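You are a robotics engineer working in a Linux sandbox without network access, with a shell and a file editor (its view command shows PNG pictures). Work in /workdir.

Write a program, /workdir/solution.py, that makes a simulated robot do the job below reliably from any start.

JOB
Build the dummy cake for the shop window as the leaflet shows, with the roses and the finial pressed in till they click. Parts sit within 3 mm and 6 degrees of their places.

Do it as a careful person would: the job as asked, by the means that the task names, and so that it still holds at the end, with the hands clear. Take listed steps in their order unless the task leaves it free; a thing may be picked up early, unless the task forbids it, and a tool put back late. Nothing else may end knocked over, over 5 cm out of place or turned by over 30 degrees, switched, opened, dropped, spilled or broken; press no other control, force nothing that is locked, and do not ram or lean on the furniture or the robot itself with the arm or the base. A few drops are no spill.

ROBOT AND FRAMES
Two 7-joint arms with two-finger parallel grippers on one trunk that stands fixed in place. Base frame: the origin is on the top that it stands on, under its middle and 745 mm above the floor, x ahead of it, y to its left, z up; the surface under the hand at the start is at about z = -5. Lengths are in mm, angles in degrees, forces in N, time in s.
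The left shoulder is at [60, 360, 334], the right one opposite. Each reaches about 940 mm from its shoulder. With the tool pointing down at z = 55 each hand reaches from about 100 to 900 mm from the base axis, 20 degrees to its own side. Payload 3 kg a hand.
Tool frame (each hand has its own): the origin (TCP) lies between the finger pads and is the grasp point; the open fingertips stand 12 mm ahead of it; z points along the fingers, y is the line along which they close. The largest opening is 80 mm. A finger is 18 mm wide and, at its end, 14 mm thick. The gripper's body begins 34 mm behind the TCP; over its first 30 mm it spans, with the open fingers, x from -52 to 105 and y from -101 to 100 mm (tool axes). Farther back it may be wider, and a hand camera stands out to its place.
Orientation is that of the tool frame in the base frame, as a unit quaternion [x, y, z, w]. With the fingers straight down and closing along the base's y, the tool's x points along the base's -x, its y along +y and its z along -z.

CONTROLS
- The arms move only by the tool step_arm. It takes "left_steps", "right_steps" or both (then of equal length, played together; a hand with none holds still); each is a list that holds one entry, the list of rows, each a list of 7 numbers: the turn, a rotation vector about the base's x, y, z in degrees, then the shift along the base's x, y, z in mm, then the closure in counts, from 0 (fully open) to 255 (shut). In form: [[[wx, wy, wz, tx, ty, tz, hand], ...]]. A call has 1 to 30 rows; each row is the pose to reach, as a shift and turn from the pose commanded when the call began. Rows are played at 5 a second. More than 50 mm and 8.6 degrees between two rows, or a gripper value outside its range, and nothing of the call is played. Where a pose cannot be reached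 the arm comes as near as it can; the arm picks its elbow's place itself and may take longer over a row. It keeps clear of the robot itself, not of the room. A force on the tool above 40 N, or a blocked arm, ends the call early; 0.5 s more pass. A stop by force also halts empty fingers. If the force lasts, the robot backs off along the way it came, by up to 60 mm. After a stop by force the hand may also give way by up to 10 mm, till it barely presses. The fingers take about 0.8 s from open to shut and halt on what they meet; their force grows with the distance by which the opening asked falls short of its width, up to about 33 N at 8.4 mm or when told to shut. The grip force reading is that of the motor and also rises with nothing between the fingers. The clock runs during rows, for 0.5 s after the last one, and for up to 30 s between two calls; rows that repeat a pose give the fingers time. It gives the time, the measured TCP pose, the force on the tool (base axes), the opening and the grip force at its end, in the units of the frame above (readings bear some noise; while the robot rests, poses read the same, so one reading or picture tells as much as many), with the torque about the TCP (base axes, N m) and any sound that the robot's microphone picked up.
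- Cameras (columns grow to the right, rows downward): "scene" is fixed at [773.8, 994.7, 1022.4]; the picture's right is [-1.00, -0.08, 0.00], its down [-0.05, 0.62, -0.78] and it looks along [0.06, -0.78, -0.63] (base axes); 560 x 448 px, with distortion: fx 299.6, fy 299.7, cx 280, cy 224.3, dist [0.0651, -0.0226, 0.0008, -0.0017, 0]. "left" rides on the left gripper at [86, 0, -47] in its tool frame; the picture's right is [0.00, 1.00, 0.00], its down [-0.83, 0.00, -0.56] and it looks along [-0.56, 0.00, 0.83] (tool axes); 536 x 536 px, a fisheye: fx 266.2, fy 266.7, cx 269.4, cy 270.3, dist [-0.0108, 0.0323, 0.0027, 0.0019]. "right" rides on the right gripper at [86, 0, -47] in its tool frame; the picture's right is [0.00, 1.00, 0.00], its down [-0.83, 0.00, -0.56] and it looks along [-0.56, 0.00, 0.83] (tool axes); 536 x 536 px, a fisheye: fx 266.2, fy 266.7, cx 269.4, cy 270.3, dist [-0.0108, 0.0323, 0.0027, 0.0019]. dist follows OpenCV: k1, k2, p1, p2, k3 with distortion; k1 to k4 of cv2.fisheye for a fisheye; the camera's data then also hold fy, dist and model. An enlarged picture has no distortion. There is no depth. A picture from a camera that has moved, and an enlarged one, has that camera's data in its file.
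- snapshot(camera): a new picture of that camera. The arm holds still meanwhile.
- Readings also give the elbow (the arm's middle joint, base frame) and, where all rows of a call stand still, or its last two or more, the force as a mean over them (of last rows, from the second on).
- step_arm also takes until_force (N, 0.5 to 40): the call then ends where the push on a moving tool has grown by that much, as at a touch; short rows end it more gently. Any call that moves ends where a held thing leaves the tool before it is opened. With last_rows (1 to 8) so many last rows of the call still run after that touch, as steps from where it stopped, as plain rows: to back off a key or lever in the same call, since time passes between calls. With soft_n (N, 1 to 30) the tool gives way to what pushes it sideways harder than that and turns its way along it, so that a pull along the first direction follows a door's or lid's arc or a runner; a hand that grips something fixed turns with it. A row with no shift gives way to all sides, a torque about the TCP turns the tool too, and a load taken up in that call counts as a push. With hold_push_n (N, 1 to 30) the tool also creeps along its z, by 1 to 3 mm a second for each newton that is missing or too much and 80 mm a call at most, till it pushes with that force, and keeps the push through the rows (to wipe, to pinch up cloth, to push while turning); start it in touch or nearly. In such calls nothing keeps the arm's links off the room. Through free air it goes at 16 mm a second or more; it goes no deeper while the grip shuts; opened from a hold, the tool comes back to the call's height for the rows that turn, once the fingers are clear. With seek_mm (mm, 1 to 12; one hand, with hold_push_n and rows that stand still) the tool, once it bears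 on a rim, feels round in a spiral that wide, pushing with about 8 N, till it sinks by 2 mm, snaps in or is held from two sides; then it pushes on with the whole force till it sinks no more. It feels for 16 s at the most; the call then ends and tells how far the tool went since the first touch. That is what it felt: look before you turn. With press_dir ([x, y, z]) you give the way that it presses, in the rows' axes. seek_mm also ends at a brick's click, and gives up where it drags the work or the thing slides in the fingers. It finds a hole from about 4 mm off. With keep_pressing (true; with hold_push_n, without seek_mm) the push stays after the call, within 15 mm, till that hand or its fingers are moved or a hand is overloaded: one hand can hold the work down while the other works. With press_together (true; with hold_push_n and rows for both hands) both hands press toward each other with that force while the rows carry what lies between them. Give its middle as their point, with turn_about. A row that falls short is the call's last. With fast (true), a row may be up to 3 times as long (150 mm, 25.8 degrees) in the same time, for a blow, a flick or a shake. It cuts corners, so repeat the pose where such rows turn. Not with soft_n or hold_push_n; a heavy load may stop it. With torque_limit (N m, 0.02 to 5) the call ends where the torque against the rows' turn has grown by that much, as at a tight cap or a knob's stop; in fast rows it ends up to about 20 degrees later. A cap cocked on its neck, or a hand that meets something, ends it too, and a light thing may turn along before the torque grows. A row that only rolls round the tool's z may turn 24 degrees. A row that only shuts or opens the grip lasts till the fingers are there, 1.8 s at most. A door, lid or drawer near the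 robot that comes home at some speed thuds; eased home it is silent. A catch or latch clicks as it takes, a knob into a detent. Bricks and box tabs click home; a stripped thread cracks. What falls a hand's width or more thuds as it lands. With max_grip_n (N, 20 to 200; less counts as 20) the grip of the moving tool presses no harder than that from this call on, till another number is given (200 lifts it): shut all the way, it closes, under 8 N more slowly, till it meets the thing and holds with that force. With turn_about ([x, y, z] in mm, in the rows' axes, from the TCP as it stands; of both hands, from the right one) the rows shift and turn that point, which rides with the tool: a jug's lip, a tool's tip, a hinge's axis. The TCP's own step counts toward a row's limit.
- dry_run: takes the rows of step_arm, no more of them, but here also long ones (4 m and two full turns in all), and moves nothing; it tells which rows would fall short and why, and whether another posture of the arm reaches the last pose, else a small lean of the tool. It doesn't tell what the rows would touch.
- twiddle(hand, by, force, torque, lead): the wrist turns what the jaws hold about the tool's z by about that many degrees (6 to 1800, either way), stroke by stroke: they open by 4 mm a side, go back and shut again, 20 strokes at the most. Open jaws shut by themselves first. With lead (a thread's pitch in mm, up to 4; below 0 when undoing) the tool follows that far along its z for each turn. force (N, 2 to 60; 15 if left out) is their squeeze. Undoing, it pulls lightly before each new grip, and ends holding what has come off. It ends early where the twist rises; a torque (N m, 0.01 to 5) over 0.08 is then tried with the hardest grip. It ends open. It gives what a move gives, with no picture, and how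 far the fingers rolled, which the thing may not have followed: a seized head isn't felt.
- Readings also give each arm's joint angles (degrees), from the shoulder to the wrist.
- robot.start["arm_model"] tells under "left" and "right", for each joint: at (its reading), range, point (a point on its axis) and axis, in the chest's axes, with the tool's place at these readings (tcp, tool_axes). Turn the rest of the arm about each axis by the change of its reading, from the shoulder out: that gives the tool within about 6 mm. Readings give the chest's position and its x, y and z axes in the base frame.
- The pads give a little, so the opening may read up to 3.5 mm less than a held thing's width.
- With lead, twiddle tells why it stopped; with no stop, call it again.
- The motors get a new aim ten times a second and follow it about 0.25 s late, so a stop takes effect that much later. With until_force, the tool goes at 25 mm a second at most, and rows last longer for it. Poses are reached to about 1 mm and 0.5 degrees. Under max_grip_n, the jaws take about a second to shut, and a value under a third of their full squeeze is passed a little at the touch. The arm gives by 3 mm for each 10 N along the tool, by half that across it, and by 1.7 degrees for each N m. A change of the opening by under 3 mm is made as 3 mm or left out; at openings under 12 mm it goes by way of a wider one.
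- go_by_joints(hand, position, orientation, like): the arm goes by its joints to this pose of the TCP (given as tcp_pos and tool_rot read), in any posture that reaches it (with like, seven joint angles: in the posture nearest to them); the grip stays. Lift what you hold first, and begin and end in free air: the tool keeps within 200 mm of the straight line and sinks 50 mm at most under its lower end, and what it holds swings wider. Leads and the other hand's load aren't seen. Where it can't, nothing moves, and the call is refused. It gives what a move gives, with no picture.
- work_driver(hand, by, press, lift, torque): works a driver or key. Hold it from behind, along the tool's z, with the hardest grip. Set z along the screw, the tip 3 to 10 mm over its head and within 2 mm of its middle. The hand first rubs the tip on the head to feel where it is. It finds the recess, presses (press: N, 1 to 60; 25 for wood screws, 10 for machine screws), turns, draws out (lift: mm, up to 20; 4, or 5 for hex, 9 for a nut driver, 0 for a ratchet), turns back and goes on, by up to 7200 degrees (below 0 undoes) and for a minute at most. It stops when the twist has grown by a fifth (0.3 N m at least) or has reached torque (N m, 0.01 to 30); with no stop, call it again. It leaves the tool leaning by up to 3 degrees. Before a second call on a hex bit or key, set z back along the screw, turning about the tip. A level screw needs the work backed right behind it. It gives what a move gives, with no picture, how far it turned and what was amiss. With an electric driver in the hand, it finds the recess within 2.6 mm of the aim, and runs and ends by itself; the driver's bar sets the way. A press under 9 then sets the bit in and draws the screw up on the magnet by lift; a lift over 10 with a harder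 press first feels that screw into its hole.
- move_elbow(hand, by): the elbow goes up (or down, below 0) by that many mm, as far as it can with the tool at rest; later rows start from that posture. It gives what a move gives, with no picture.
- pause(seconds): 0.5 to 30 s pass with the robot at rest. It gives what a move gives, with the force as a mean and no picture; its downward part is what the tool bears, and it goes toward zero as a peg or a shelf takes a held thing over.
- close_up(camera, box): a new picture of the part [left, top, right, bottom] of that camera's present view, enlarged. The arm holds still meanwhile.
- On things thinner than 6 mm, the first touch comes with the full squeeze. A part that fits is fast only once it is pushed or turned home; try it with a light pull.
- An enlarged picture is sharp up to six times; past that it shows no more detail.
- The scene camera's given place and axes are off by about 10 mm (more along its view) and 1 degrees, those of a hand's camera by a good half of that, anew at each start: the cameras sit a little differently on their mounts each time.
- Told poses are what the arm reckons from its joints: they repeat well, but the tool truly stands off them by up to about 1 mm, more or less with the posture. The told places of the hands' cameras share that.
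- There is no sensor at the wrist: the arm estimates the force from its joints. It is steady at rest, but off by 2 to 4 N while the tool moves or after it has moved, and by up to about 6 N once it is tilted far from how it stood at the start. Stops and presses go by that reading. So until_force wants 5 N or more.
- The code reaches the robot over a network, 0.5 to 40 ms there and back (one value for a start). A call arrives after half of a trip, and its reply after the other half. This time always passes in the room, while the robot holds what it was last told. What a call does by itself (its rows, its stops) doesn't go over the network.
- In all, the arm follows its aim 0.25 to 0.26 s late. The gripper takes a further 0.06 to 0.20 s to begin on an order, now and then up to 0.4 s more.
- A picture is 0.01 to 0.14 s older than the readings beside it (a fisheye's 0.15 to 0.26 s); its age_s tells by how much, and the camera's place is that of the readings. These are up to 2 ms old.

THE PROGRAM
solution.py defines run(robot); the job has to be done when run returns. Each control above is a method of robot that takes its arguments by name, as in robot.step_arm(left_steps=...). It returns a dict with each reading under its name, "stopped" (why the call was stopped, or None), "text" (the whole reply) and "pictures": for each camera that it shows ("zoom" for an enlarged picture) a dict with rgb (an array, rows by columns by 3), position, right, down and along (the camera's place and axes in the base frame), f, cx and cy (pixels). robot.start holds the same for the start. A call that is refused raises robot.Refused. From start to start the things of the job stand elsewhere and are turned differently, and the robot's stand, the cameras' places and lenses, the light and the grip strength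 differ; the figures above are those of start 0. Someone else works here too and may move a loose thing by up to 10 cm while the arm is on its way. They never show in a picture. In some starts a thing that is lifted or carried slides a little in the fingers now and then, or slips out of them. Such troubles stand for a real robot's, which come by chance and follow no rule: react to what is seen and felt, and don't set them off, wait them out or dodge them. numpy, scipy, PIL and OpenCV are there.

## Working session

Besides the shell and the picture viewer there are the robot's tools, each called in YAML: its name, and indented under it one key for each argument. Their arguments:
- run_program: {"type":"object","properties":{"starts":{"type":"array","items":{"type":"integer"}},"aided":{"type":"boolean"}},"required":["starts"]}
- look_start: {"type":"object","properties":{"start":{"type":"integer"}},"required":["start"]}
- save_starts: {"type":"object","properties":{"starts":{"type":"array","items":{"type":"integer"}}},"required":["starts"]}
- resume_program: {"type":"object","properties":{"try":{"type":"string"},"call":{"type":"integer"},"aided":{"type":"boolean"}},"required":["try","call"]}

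Start 0 reads:
time_s: 0.0
left_tcp_pos: [459.3, 506.5, 385.4]
left_tool_rot: [0.0, 1.0, 0.0, -0.001]
left_ft_force: [0.0, 0.0, 0.0]
left_ft_torque: [0.0, 0.0, 0.0]
left_gripper_width: 79.9
left_finger_force: 0.1
left_joint angles: [-18.6, -23.4, -1.4, 135.0, -0.6, 68.5, -19.7]
left_elbow: [11.9, 346.0, 657.1]
right_tcp_pos: [525.1, 11.1, 319.0]
right_tool_rot: [0.0, 1.0, 0.0, -0.001]
right_ft_force: [0.1, 0.1, 0.0]
right_ft_torque: [-0.01, 0.01, 0.01]
right_gripper_width: 79.9
right_finger_force: 0.0
right_joint angles: [34.3, 8.8, 4.5, 109.3, -0.7, 62.0, 39.1]
right_elbow: [163.0, -281.8, 634.0]
chest position: [-0.0, -0.0, 334.0]
chest axes: [[1.0, -0.0001, 0.0], [0.0001, 1.0, 0.0], [0.0, 0.0, 1.0]]
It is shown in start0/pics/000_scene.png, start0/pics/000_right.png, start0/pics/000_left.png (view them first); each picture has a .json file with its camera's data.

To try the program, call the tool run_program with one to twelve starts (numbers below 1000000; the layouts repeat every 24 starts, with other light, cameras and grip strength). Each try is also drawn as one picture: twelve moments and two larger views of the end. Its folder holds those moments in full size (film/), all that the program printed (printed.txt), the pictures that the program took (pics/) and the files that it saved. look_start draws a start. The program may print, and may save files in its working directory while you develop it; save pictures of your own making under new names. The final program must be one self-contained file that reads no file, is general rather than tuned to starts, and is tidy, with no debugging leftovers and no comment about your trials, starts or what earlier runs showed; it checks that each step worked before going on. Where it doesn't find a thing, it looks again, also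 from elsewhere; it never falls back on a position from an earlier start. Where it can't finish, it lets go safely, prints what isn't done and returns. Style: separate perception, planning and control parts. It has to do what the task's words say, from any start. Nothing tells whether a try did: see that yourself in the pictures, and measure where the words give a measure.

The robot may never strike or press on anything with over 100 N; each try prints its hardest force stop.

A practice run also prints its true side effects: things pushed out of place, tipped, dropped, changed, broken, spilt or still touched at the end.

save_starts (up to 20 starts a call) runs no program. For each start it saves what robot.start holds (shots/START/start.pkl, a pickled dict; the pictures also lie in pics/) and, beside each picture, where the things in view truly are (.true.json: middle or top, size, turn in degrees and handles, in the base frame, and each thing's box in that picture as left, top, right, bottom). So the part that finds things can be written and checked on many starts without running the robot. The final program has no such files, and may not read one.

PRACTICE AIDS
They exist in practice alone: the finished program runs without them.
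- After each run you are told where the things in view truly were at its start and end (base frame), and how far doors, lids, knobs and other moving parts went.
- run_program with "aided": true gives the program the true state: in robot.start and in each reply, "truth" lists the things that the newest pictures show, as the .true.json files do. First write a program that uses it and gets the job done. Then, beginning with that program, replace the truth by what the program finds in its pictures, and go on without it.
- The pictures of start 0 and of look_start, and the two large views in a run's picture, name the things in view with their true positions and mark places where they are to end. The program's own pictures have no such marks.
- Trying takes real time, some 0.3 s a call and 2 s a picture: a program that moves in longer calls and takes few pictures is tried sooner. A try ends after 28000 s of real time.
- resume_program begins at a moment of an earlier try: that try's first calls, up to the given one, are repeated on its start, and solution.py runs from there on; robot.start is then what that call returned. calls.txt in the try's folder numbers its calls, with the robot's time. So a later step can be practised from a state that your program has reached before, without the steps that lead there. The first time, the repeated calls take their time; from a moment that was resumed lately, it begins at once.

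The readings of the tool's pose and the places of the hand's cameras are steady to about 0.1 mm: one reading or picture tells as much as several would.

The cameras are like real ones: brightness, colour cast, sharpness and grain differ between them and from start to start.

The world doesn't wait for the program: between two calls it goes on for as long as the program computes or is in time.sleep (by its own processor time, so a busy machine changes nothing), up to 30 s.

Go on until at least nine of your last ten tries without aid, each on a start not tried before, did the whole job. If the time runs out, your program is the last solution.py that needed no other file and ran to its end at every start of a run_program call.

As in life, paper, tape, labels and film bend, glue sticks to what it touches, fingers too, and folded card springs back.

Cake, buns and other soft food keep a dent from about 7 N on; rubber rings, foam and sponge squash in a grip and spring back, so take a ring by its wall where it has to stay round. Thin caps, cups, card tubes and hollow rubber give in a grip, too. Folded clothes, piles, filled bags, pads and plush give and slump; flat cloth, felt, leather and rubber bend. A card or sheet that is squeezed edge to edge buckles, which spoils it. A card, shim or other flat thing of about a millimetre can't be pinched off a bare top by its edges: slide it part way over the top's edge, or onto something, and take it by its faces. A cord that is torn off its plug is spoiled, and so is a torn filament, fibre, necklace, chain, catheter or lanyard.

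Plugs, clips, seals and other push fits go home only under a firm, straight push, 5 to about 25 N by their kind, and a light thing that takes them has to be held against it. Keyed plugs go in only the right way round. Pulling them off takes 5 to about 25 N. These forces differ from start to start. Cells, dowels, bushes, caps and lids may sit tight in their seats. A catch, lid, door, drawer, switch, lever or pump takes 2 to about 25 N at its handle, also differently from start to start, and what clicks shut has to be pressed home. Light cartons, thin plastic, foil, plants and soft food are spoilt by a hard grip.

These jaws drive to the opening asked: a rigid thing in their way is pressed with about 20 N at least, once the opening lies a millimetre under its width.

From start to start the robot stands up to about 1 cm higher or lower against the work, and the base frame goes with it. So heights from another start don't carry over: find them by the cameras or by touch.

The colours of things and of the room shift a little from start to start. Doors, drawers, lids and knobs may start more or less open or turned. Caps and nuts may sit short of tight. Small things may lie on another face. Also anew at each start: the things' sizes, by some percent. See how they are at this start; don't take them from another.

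```bash
cd /workdir; ls -laR . | head -50; cat start0/pics/*.json; nproc; free -g; python3 -c "import cv2,scipy,numpy;print(cv2.__version__,scipy.__version__,numpy.__version__)"
```

```text
.:
total 16
drwxr-xr-x  4 agent agent 4096 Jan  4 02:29 .
drwxr-xr-x 22 root  root  4096 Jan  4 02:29 ..
drwxr-xr-x  2 agent agent 4096 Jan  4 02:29 pics
drwxr-xr-x  3 agent agent 4096 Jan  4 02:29 start0

./pics:
total 8
drwxr-xr-x 2 agent agent 4096 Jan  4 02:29 .
drwxr-xr-x 4 agent agent 4096 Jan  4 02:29 ..

./start0:
total 12
drwxr-xr-x 3 agent agent 4096 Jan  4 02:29 .
drwxr-xr-x 4 agent agent 4096 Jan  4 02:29 ..
drwxr-xr-x 2 agent agent 4096 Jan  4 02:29 pics

./start0/pics:
total 1168
drwxr-xr-x 2 agent agent   4096 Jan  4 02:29 .
drwxr-xr-x 3 agent agent   4096 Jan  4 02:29 ..
-rw-r--r-- 1 agent agent    268 Jan  1  1970 000_left.json
-rw-r--r-- 1 agent agent 361928 Jan  1  1970 000_left.png
-rw-r--r-- 1 agent agent    266 Jan  1  1970 000_right.json
-rw-r--r-- 1 agent agent 400455 Jan  1  1970 000_right.png
-rw-r--r-- 1 agent agent    273 Jan  1  1970 000_scene.json
-rw-r--r-- 1 agent agent 405516 Jan  1  1970 000_scene.png
{"position": [373.6, 507.3, 431.9], "right": [-0.0017, 1.0, 0.0009], "down": [0.8282, 0.0009, 0.5605], "along": [0.5605, 0.0017, -0.8282], "f": 266.2, "cx": 269.4, "cy": 270.3, "fy": 266.7, "dist": [-0.0108, 0.0323, 0.0027, 0.0019], "model": "fisheye", "age_s": 0.227}{"position": [438.7, 11.4, 367.2], "right": [-0.0016, 1.0, 0.001], "down": [0.8282, 0.0008, 0.5604], "along": [0.5604, 0.0017, -0.8282], "f": 266.2, "cx": 269.4, "cy": 270.3, "fy": 266.7, "dist": [-0.0108, 0.0323, 0.0027, 0.0019], "model": "fisheye", "age_s": 0.178}{"position": [773.8, 994.7, 1022.4], "right": [-0.9968, -0.0795, 0.0], "down": [-0.0498, 0.624, -0.7798], "along": [0.062, -0.7773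, -0.626], "f": 299.6, "cx": 280.0, "cy": 224.3, "fy": 299.7, "dist": [0.0651, -0.0226, 0.0008, -0.0017, 0], "model": "radial", "age_s": 0.024}2
               total        used        free      shared  buff/cache   available
Mem:               3           0           3           0           0           3
Swap:              0           0           0
4.12.0 1.16.1 2.3.5
```

View /workdir/start0/pics/000_scene.png

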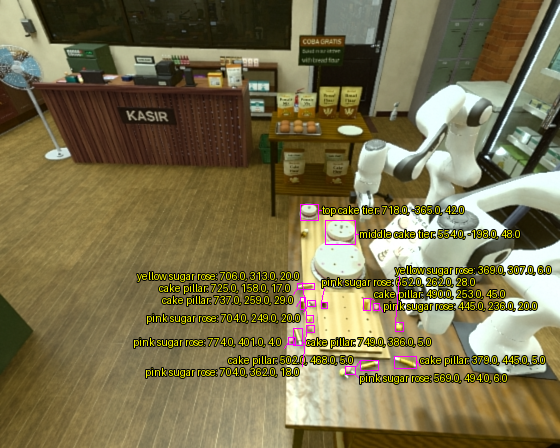

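View /workdir/start0/pics/000_right.png

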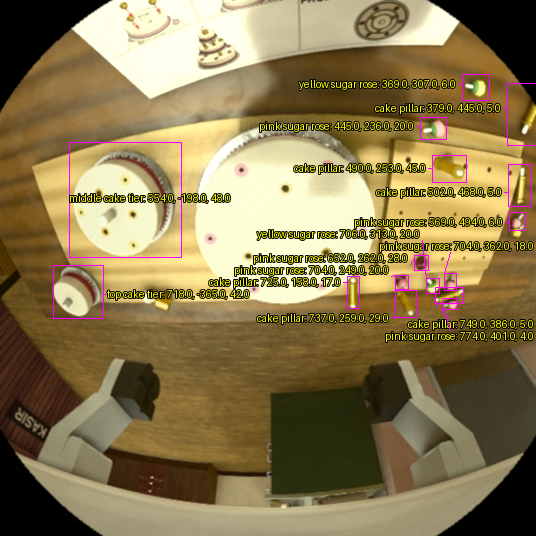

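View /workdir/start0/pics/000_left.png

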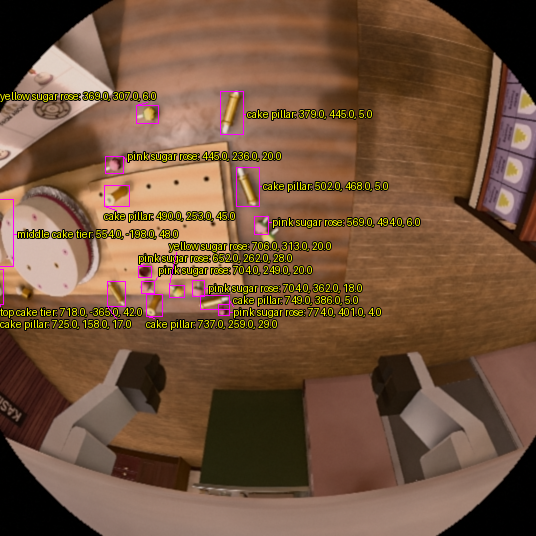

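save_starts:
  starts: [0,1,2,3,4,5,6,7,8,9,10,11]

```text
shots/0: start.pkl, pics/000_scene.true.json, pics/000_right.true.json, pics/000_left.true.json
shots/1: start.pkl, pics/000_scene.true.json, pics/000_right.true.json, pics/000_left.true.json
shots/2: start.pkl, pics/000_scene.true.json, pics/000_right.true.json, pics/000_left.true.json
shots/3: start.pkl, pics/000_scene.true.json, pics/000_right.true.json, pics/000_left.true.json
shots/4: start.pkl, pics/000_scene.true.json, pics/000_right.true.json, pics/000_left.true.json
shots/5: start.pkl, pics/000_scene.true.json, pics/000_right.true.json, pics/000_left.true.json
shots/6: start.pkl, pics/000_scene.true.json, pics/000_right.true.json, pics/000_left.true.json
shots/7: start.pkl, pics/000_scene.true.json, pics/000_right.true.json, pics/000_left.true.json
shots/8: start.pkl, pics/000_scene.true.json, pics/000_right.true.json, pics/000_left.true.json
shots/9: start.pkl, pics/000_scene.true.json, pics/000_right.true.json, pics/000_left.true.json
shots/10: start.pkl, pics/000_scene.true.json, pics/000_right.true.json, pics/000_left.true.json
shots/11: start.pkl, pics/000_scene.true.json, pics/000_right.true.json, pics/000_left.true.json
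```

```bash
cd /workdir; ls -R shots/0; cat shots/0/pics/000_scene.true.json; echo; cat shots/0/pics/000_right.true.json; echo; python3 -c "
import pickle
d=pickle.load(open('shots/0/start.pkl','rb'))
for k,v in d.items():
    if k=='pictures':
        for c,p in v.items(): print(c,{a:(b if a!='rgb' else b.shape) for a,b in p.items()})
    else: print(k,':',v)
"
```

```text
shots/0:
pics
start.pkl

shots/0/pics:
000_left.json
000_left.png
000_left.true.json
000_right.json
000_right.png
000_right.true.json
000_scene.json
000_scene.png
000_scene.true.json
{"time_s": 0.0, "things": [{"name": "middle cake tier", "centre": [554.0, -198.0, 48.0], "size": [153.0, 153.0, 78.0], "yaw": 113.0, "tilt": 0, "foot_top_z": [9.0, 86.0], "box": [325, 220, 355, 244]}, {"name": "top cake tier", "centre": [718.0, -365.0, 42.0], "size": [98.0, 98.0, 67.0], "yaw": -43.0, "tilt": 0, "foot_top_z": [9.0, 75.0], "box": [300, 204, 318, 220]}, {"name": "cake pillar", "centre": [737.0, 259.0, 29.0], "size": [20.0, 20.0, 69.0], "yaw": 84.0, "tilt": 0, "foot_top_z": [-5.0, 64.0], "box": [300, 297, 305, 309]}, {"name": "cake pillar", "centre": [490.0, 253.0, 45.0], "size": [20.0, 20.0, 69.0], "yaw": 93.0, "tilt": 0, "foot_top_z": [11.0, 79.0], "box": [363, 298, 370, 310]}, {"name": "cake pillar", "centre": [379.0, 445.0, 5.0], "size": [20.0, 20.0, 69.0], "yaw": 72.0, "tilt": 90, "foot_top_z": [-9.0, 18.0], "box": [394, 356, 416, 368]}, {"name": "cake pillar", "centre": [725.0, 158.0, 17.0], "size": [20.0, 20.0, 69.0], "yaw": -77.0, "tilt": 87, "foot_top_z": [3.0, 31.0], "box": [297, 283, 314, 289]}, {"name": "cake pillar", "centre": [502.0, 468.0, 5.0], "size": [20.0, 20.0, 69.0], "yaw": 109.0, "tilt": 90, "foot_top_z": [-7.0, 17.0], "box": [360, 360, 378, 370]}, {"name": "cake pillar", "centre": [749.0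, 386.0, 5.0], "size": [20.0, 20.0, 69.0], "yaw": 20.0, "tilt": 90, "foot_top_z": [-7.0, 17.0], "box": [293, 328, 302, 345]}, {"name": "pink sugar rose", "centre": [704.0, 249.0, 20.0], "size": [23.0, 23.0, 32.0], "yaw": -44.0, "tilt": 90, "foot_top_z": [6.0, 33.0], "box": [307, 300, 315, 306]}, {"name": "pink sugar rose", "centre": [774.0, 401.0, 4.0], "size": [23.0, 23.0, 32.0], "yaw": 108.0, "tilt": 61, "foot_top_z": [-16.0, 24.0], "box": [288, 337, 295, 344]}, {"name": "pink sugar rose", "centre": [652.0, 262.0, 28.0], "size": [23.0, 23.0, 32.0], "yaw": 3.0, "tilt": 0, "foot_top_z": [12.0, 44.0], "box": [321, 302, 327, 308]}, {"name": "pink sugar rose", "centre": [445.0, 236.0, 20.0], "size": [23.0, 23.0, 32.0], "yaw": -163.0, "tilt": 90, "foot_top_z": [6.0, 33.0], "box": [373, 303, 379, 310]}, {"name": "pink sugar rose", "centre": [704.0, 362.0, 18.0], "size": [23.0, 23.0, 32.0], "yaw": -162.0, "tilt": 61, "foot_top_z": [-2.0, 38.0], "box": [306, 325, 314, 332]}, {"name": "pink sugar rose", "centre": [569.0, 494.0, 6.0], "size": [23.0, 23.0, 32.0], "yaw": -120.0, "tilt": 90, "foot_top_z": [-8.0, 20.0], "box": [345, 366, 355, 374]}, {"name": "yellow sugar rose", "centre": [706.0, 313.0, 20.0], "size": [23.0, 23.0, 32.0], "yaw": -43.0, "tilt": 90, "foot_top_z": [6.0, 33.0], "box": [306, 315, 313, 322]}, {"name": "yellow sugar rose", "centre": [369.0, 307.0, 6.0], "size": [23.0, 23.0, 32.0], "yaw": 5.0, "tilt": 90, "foot_top_z": [-8.0, 20.0], "box": [395, 322, 403, 331]}]}
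{"time_s": 0.0, "things": [{"name": "middle cake tier", "centre": [554.0, -198.0, 48.0], "size": [153.0, 153.0, 78.0], "yaw": 113.0, "tilt": 0, "foot_top_z": [9.0, 86.0], "box": [69, 142, 181, 257]}, {"name": "top cake tier", "centre": [718.0, -365.0, 42.0], "size": [98.0, 98.0, 67.0], "yaw": -43.0, "tilt": 0, "foot_top_z": [9.0, 75.0], "box": [53, 265, 103, 318]}, {"name": "cake pillar", "centre": [737.0, 259.0, 29.0], "size": [20.0, 20.0, 69.0], "yaw": 84.0, "tilt": 0, "foot_top_z": [-5.0, 64.0], "box": [395, 290, 416, 317]}, {"name": "cake pillar", "centre": [490.0, 253.0, 45.0], "size": [20.0, 20.0, 69.0], "yaw": 93.0, "tilt": 0, "foot_top_z": [11.0, 79.0], "box": [432, 155, 466, 182]}, {"name": "cake pillar", "centre": [379.0, 445.0, 5.0], "size": [20.0, 20.0, 69.0], "yaw": 72.0, "tilt": 90, "foot_top_z": [-9.0, 18.0], "box": [507, 83, 555, 145]}, {"name": "cake pillar", "centre": [725.0, 158.0, 17.0], "size": [20.0, 20.0, 69.0], "yaw": -77.0, "tilt": 87, "foot_top_z": [3.0, 31.0], "box": [347, 276, 359, 308]}, {"name": "cake pillar", "centre": [502.0, 468.0, 5.0], "size": [20.0, 20.0, 69.0], "yaw": 109.0, "tilt": 90, "foot_top_z": [-7.0, 17.0], "box": [508, 164, 531, 206]}, {"name": "cake pillar", "centre": [749.0, 386.0, 5.0], "size": [20.0, 20.0, 69.0], "yaw": 20.0, "tilt": 90, "foot_top_z": [-7.0, 17.0], "box": [435, 287, 463, 303]}, {"name": "pink sugar rose", "centre": [704.0, 249.0, 20.0], "size": [23.0, 23.0, 32.0], "yaw": -44.0, "tilt": 90, "foot_top_z": [6.0, 33.0], "box": [395, 275, 408, 289]}, {"name": "pink sugar rose", "centre": [774.0, 401.0, 4.0], "size": [23.0, 23.0, 32.0], "yaw": 108.0, "tilt": 61, "foot_top_z": [-16.0, 24.0], "box": [443, 298, 457, 309]}, {"name": "pink sugar rose", "centre": [652.0, 262.0, 28.0], "size": [23.0, 23.0, 32.0], "yaw":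 3.0, "tilt": 0, "foot_top_z": [12.0, 44.0], "box": [414, 255, 428, 270]}, {"name": "pink sugar rose", "centre": [445.0, 236.0, 20.0], "size": [23.0, 23.0, 32.0], "yaw": -163.0, "tilt": 90, "foot_top_z": [6.0, 33.0], "box": [420, 117, 446, 139]}, {"name": "pink sugar rose", "centre": [704.0, 362.0, 18.0], "size": [23.0, 23.0, 32.0], "yaw": -162.0, "tilt": 61, "foot_top_z": [-2.0, 38.0], "box": [444, 273, 456, 290]}, {"name": "pink sugar rose", "centre": [569.0, 494.0, 6.0], "size": [23.0, 23.0, 32.0], "yaw": -120.0, "tilt": 90, "foot_top_z": [-8.0, 20.0], "box": [509, 212, 524, 230]}, {"name": "yellow sugar rose", "centre": [706.0, 313.0, 20.0], "size": [23.0, 23.0, 32.0], "yaw": -43.0, "tilt": 90, "foot_top_z": [6.0, 33.0], "box": [426, 278, 439, 293]}, {"name": "yellow sugar rose", "centre": [369.0, 307.0, 6.0], "size": [23.0, 23.0, 32.0], "yaw": 5.0, "tilt": 90, "foot_top_z": [-8.0, 20.0], "box": [462, 74, 489, 100]}]}
stopped : None
text : time_s: 0.0
left_tcp_pos: [459.3, 506.5, 385.4]
left_tool_rot: [0.0, 1.0, 0.0, -0.001]
left_ft_force: [0.0, 0.0, 0.0]
left_ft_torque: [0.0, 0.0, 0.0]
left_gripper_width: 79.9
left_finger_force: 0.1
left_joint angles: [-18.6, -23.4, -1.4, 135.0, -0.6, 68.5, -19.7]
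left_elbow: [11.9, 346.0, 657.1]
right_tcp_pos: [525.1, 11.1, 319.0]
right_tool_rot: [0.0, 1.0, 0.0, -0.001]
right_ft_force: [0.1, 0.1, 0.0]
right_ft_torque: [-0.01, 0.01, 0.01]
right_gripper_width: 79.9
right_finger_force: 0.0
right_joint angles: [34.3, 8.8, 4.5, 109.3, -0.7, 62.0, 39.1]
right_elbow: [163.0, -281.8, 634.0]
chest position: [-0.0, -0.0, 334.0]
chest axes: [[1.0, -0.0001, 0.0], [0.0001, 1.0, 0.0], [0.0, 0.0, 1.0]]
time_s : 0.0
left_tcp_pos : [459.3, 506.5, 385.4]
left_tool_rot : [0.0, 1.0, 0.0, -0.001]
left_ft_force : [0.0, 0.0, 0.0]
left_ft_torque : [0.0, 0.0, 0.0]
left_gripper_width : 79.9
left_finger_force : 0.1
left_joint angles : [-18.6, -23.4, -1.4, 135.0, -0.6, 68.5, -19.7]
left_elbow : [11.9, 346.0, 657.1]
right_tcp_pos : [525.1, 11.1, 319.0]
right_tool_rot : [0.0, 1.0, 0.0, -0.001]
right_ft_force : [0.1, 0.1, 0.0]
right_ft_torque : [-0.01, 0.01, 0.01]
right_gripper_width : 79.9
right_finger_force : 0.0
right_joint angles : [34.3, 8.8, 4.5, 109.3, -0.7, 62.0, 39.1]
right_elbow : [163.0, -281.8, 634.0]
chest position : [-0.0, -0.0, 334.0]
chest axes : [[1.0, -0.0001, 0.0], [0.0001, 1.0, 0.0], [0.0, 0.0, 1.0]]
scene {'position': array([ 773.8,  994.7, 1022.4]), 'right': array([-0.9968, -0.0795,  0.    ]), 'down': array([-0.0498,  0.624 , -0.7798]), 'along': array([ 0.062 , -0.7773, -0.626 ]), 'f': 299.6, 'cx': 280.0, 'cy': 224.3, 'fy': 299.7, 'dist': array([ 0.0651, -0.0226,  0.0008, -0.0017,  0.    ]), 'model': 'radial', 'age_s': 0.024, 'rgb': (448, 560, 3)}
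right {'position': array([438.7,  11.4, 367.2]), 'right': array([-0.0016,  1.    ,  0.001 ]), 'down': array([8.282e-01, 8.000e-04, 5.604e-01]), 'along': array([ 0.5604,  0.0017, -0.8282]), 'f': 266.2, 'cx': 269.4, 'cy': 270.3, 'fy': 266.7, 'dist': array([-0.0108,  0.0323,  0.0027,  0.0019]), 'model': 'fisheye', 'age_s': 0.178, 'rgb': (536, 536, 3)}
left {'position': array([373.6, 507.3, 431.9]), 'right': array([-1.7e-03,  1.0e+00,  9.0e-04]), 'down': array([0.8282, 0.0009, 0.5605]), 'along': array([ 0.5605,  0.0017, -0.8282]), 'f': 266.2, 'cx': 269.4, 'cy': 270.3, 'fy': 266.7, 'dist': array([-0.0108,  0.0323,  0.0027,  0.0019]), 'model': 'fisheye', 'age_s': 0.227, 'rgb': (536, 536, 3)}
arm_model : {'left': {'at': [-18.56, -23.41, -1.44, 134.96, -0.61, 68.51, -19.66], 'range': [[-164.0, 164.0], [-99.0, 99.0], [-164.0, 164.0], [6.0, 174.0], [-164.0, 164.0], [-33.0, 179.0], [-209.0, 119.0]], 'point': [[60.0, 360.0, 0.0], [60.0, 360.0, 0.0], [-59.0, 320.0, 290.0], [12.0, 346.1, 322.8], [376.6, 477.2, 258.5], [376.6, 477.2, 258.5], [459.4, 506.8, 151.4]], 'axis': [[0.0, 0.0, -1.0], [-0.3183, 0.948, 0.0], [0.3767, 0.1265, -0.9177], [-0.34, 0.9404, -0.01], [-0.8759, -0.3128, 0.3673], [-0.3364, 0.9417, -0.0001], [0.0009, 0.0004, 1.0]], 'slides': [False, False, False, False, False, False, False], 'tcp': [459.3, 506.8, 51.4], 'tool_axes': [[-1.0, 0.0, 0.0009], [0.0, 1.0, -0.0004], [-0.0009, -0.0004, -1.0]]}, 'right': {'at': [34.33, 8.8, 4.46, 109.27, -0.75, 62.02, 39.08], 'range': [[-164.0, 164.0], [-99.0, 99.0], [-164.0, 164.0], [6.0, 174.0], [-164.0, 164.0], [-33.0, 179.0], [-209.0, 119.0]], 'point': [[60.0, -360.0, 0.0], [60.0, -360.0, 0.0], [99.9, -332.7, 312.3], [163.4, -281.6, 299.7], [457.2, -44.2, 192.1], [457.2, -44.2, 192.1], [525.4, 11.2, 85.0]], 'axis': [[0.0, 0.0, 1.0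], [-0.564, 0.8258, 0.0], [0.1263, 0.0862, 0.9882], [-0.6258, 0.7799, 0.0119], [0.6849, 0.5567, -0.47], [-0.6306, 0.7761, 0.0004], [-0.001, -0.0003, -1.0]], 'slides': [False, False, False, False, False, False, False], 'tcp': [525.3, 11.2, -15.0], 'tool_axes': [[-1.0, -0.0001, 0.001], [-0.0001, 1.0, -0.0003], [-0.001, -0.0003, -1.0]]}}
```

save_starts:
  starts: [12,13,14,15,16,17,18,19,20,21,22,23]

```text
shots/12: start.pkl, pics/000_scene.true.json, pics/000_right.true.json, pics/000_left.true.json
shots/13: start.pkl, pics/000_scene.true.json, pics/000_right.true.json, pics/000_left.true.json
shots/14: start.pkl, pics/000_scene.true.json, pics/000_right.true.json, pics/000_left.true.json
shots/15: start.pkl, pics/000_scene.true.json, pics/000_right.true.json, pics/000_left.true.json
shots/16: start.pkl, pics/000_scene.true.json, pics/000_right.true.json, pics/000_left.true.json
shots/17: start.pkl, pics/000_scene.true.json, pics/000_right.true.json, pics/000_left.true.json
shots/18: start.pkl, pics/000_scene.true.json, pics/000_right.true.json, pics/000_left.true.json
shots/19: start.pkl, pics/000_scene.true.json, pics/000_right.true.json, pics/000_left.true.json
shots/20: start.pkl, pics/000_scene.true.json, pics/000_right.true.json, pics/000_left.true.json
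shots/21: start.pkl, pics/000_scene.true.json, pics/000_right.true.json, pics/000_left.true.json
shots/22: start.pkl, pics/000_scene.true.json, pics/000_right.true.json, pics/000_left.true.json
shots/23: start.pkl, pics/000_scene.true.json, pics/000_right.true.json, pics/000_left.true.json
```

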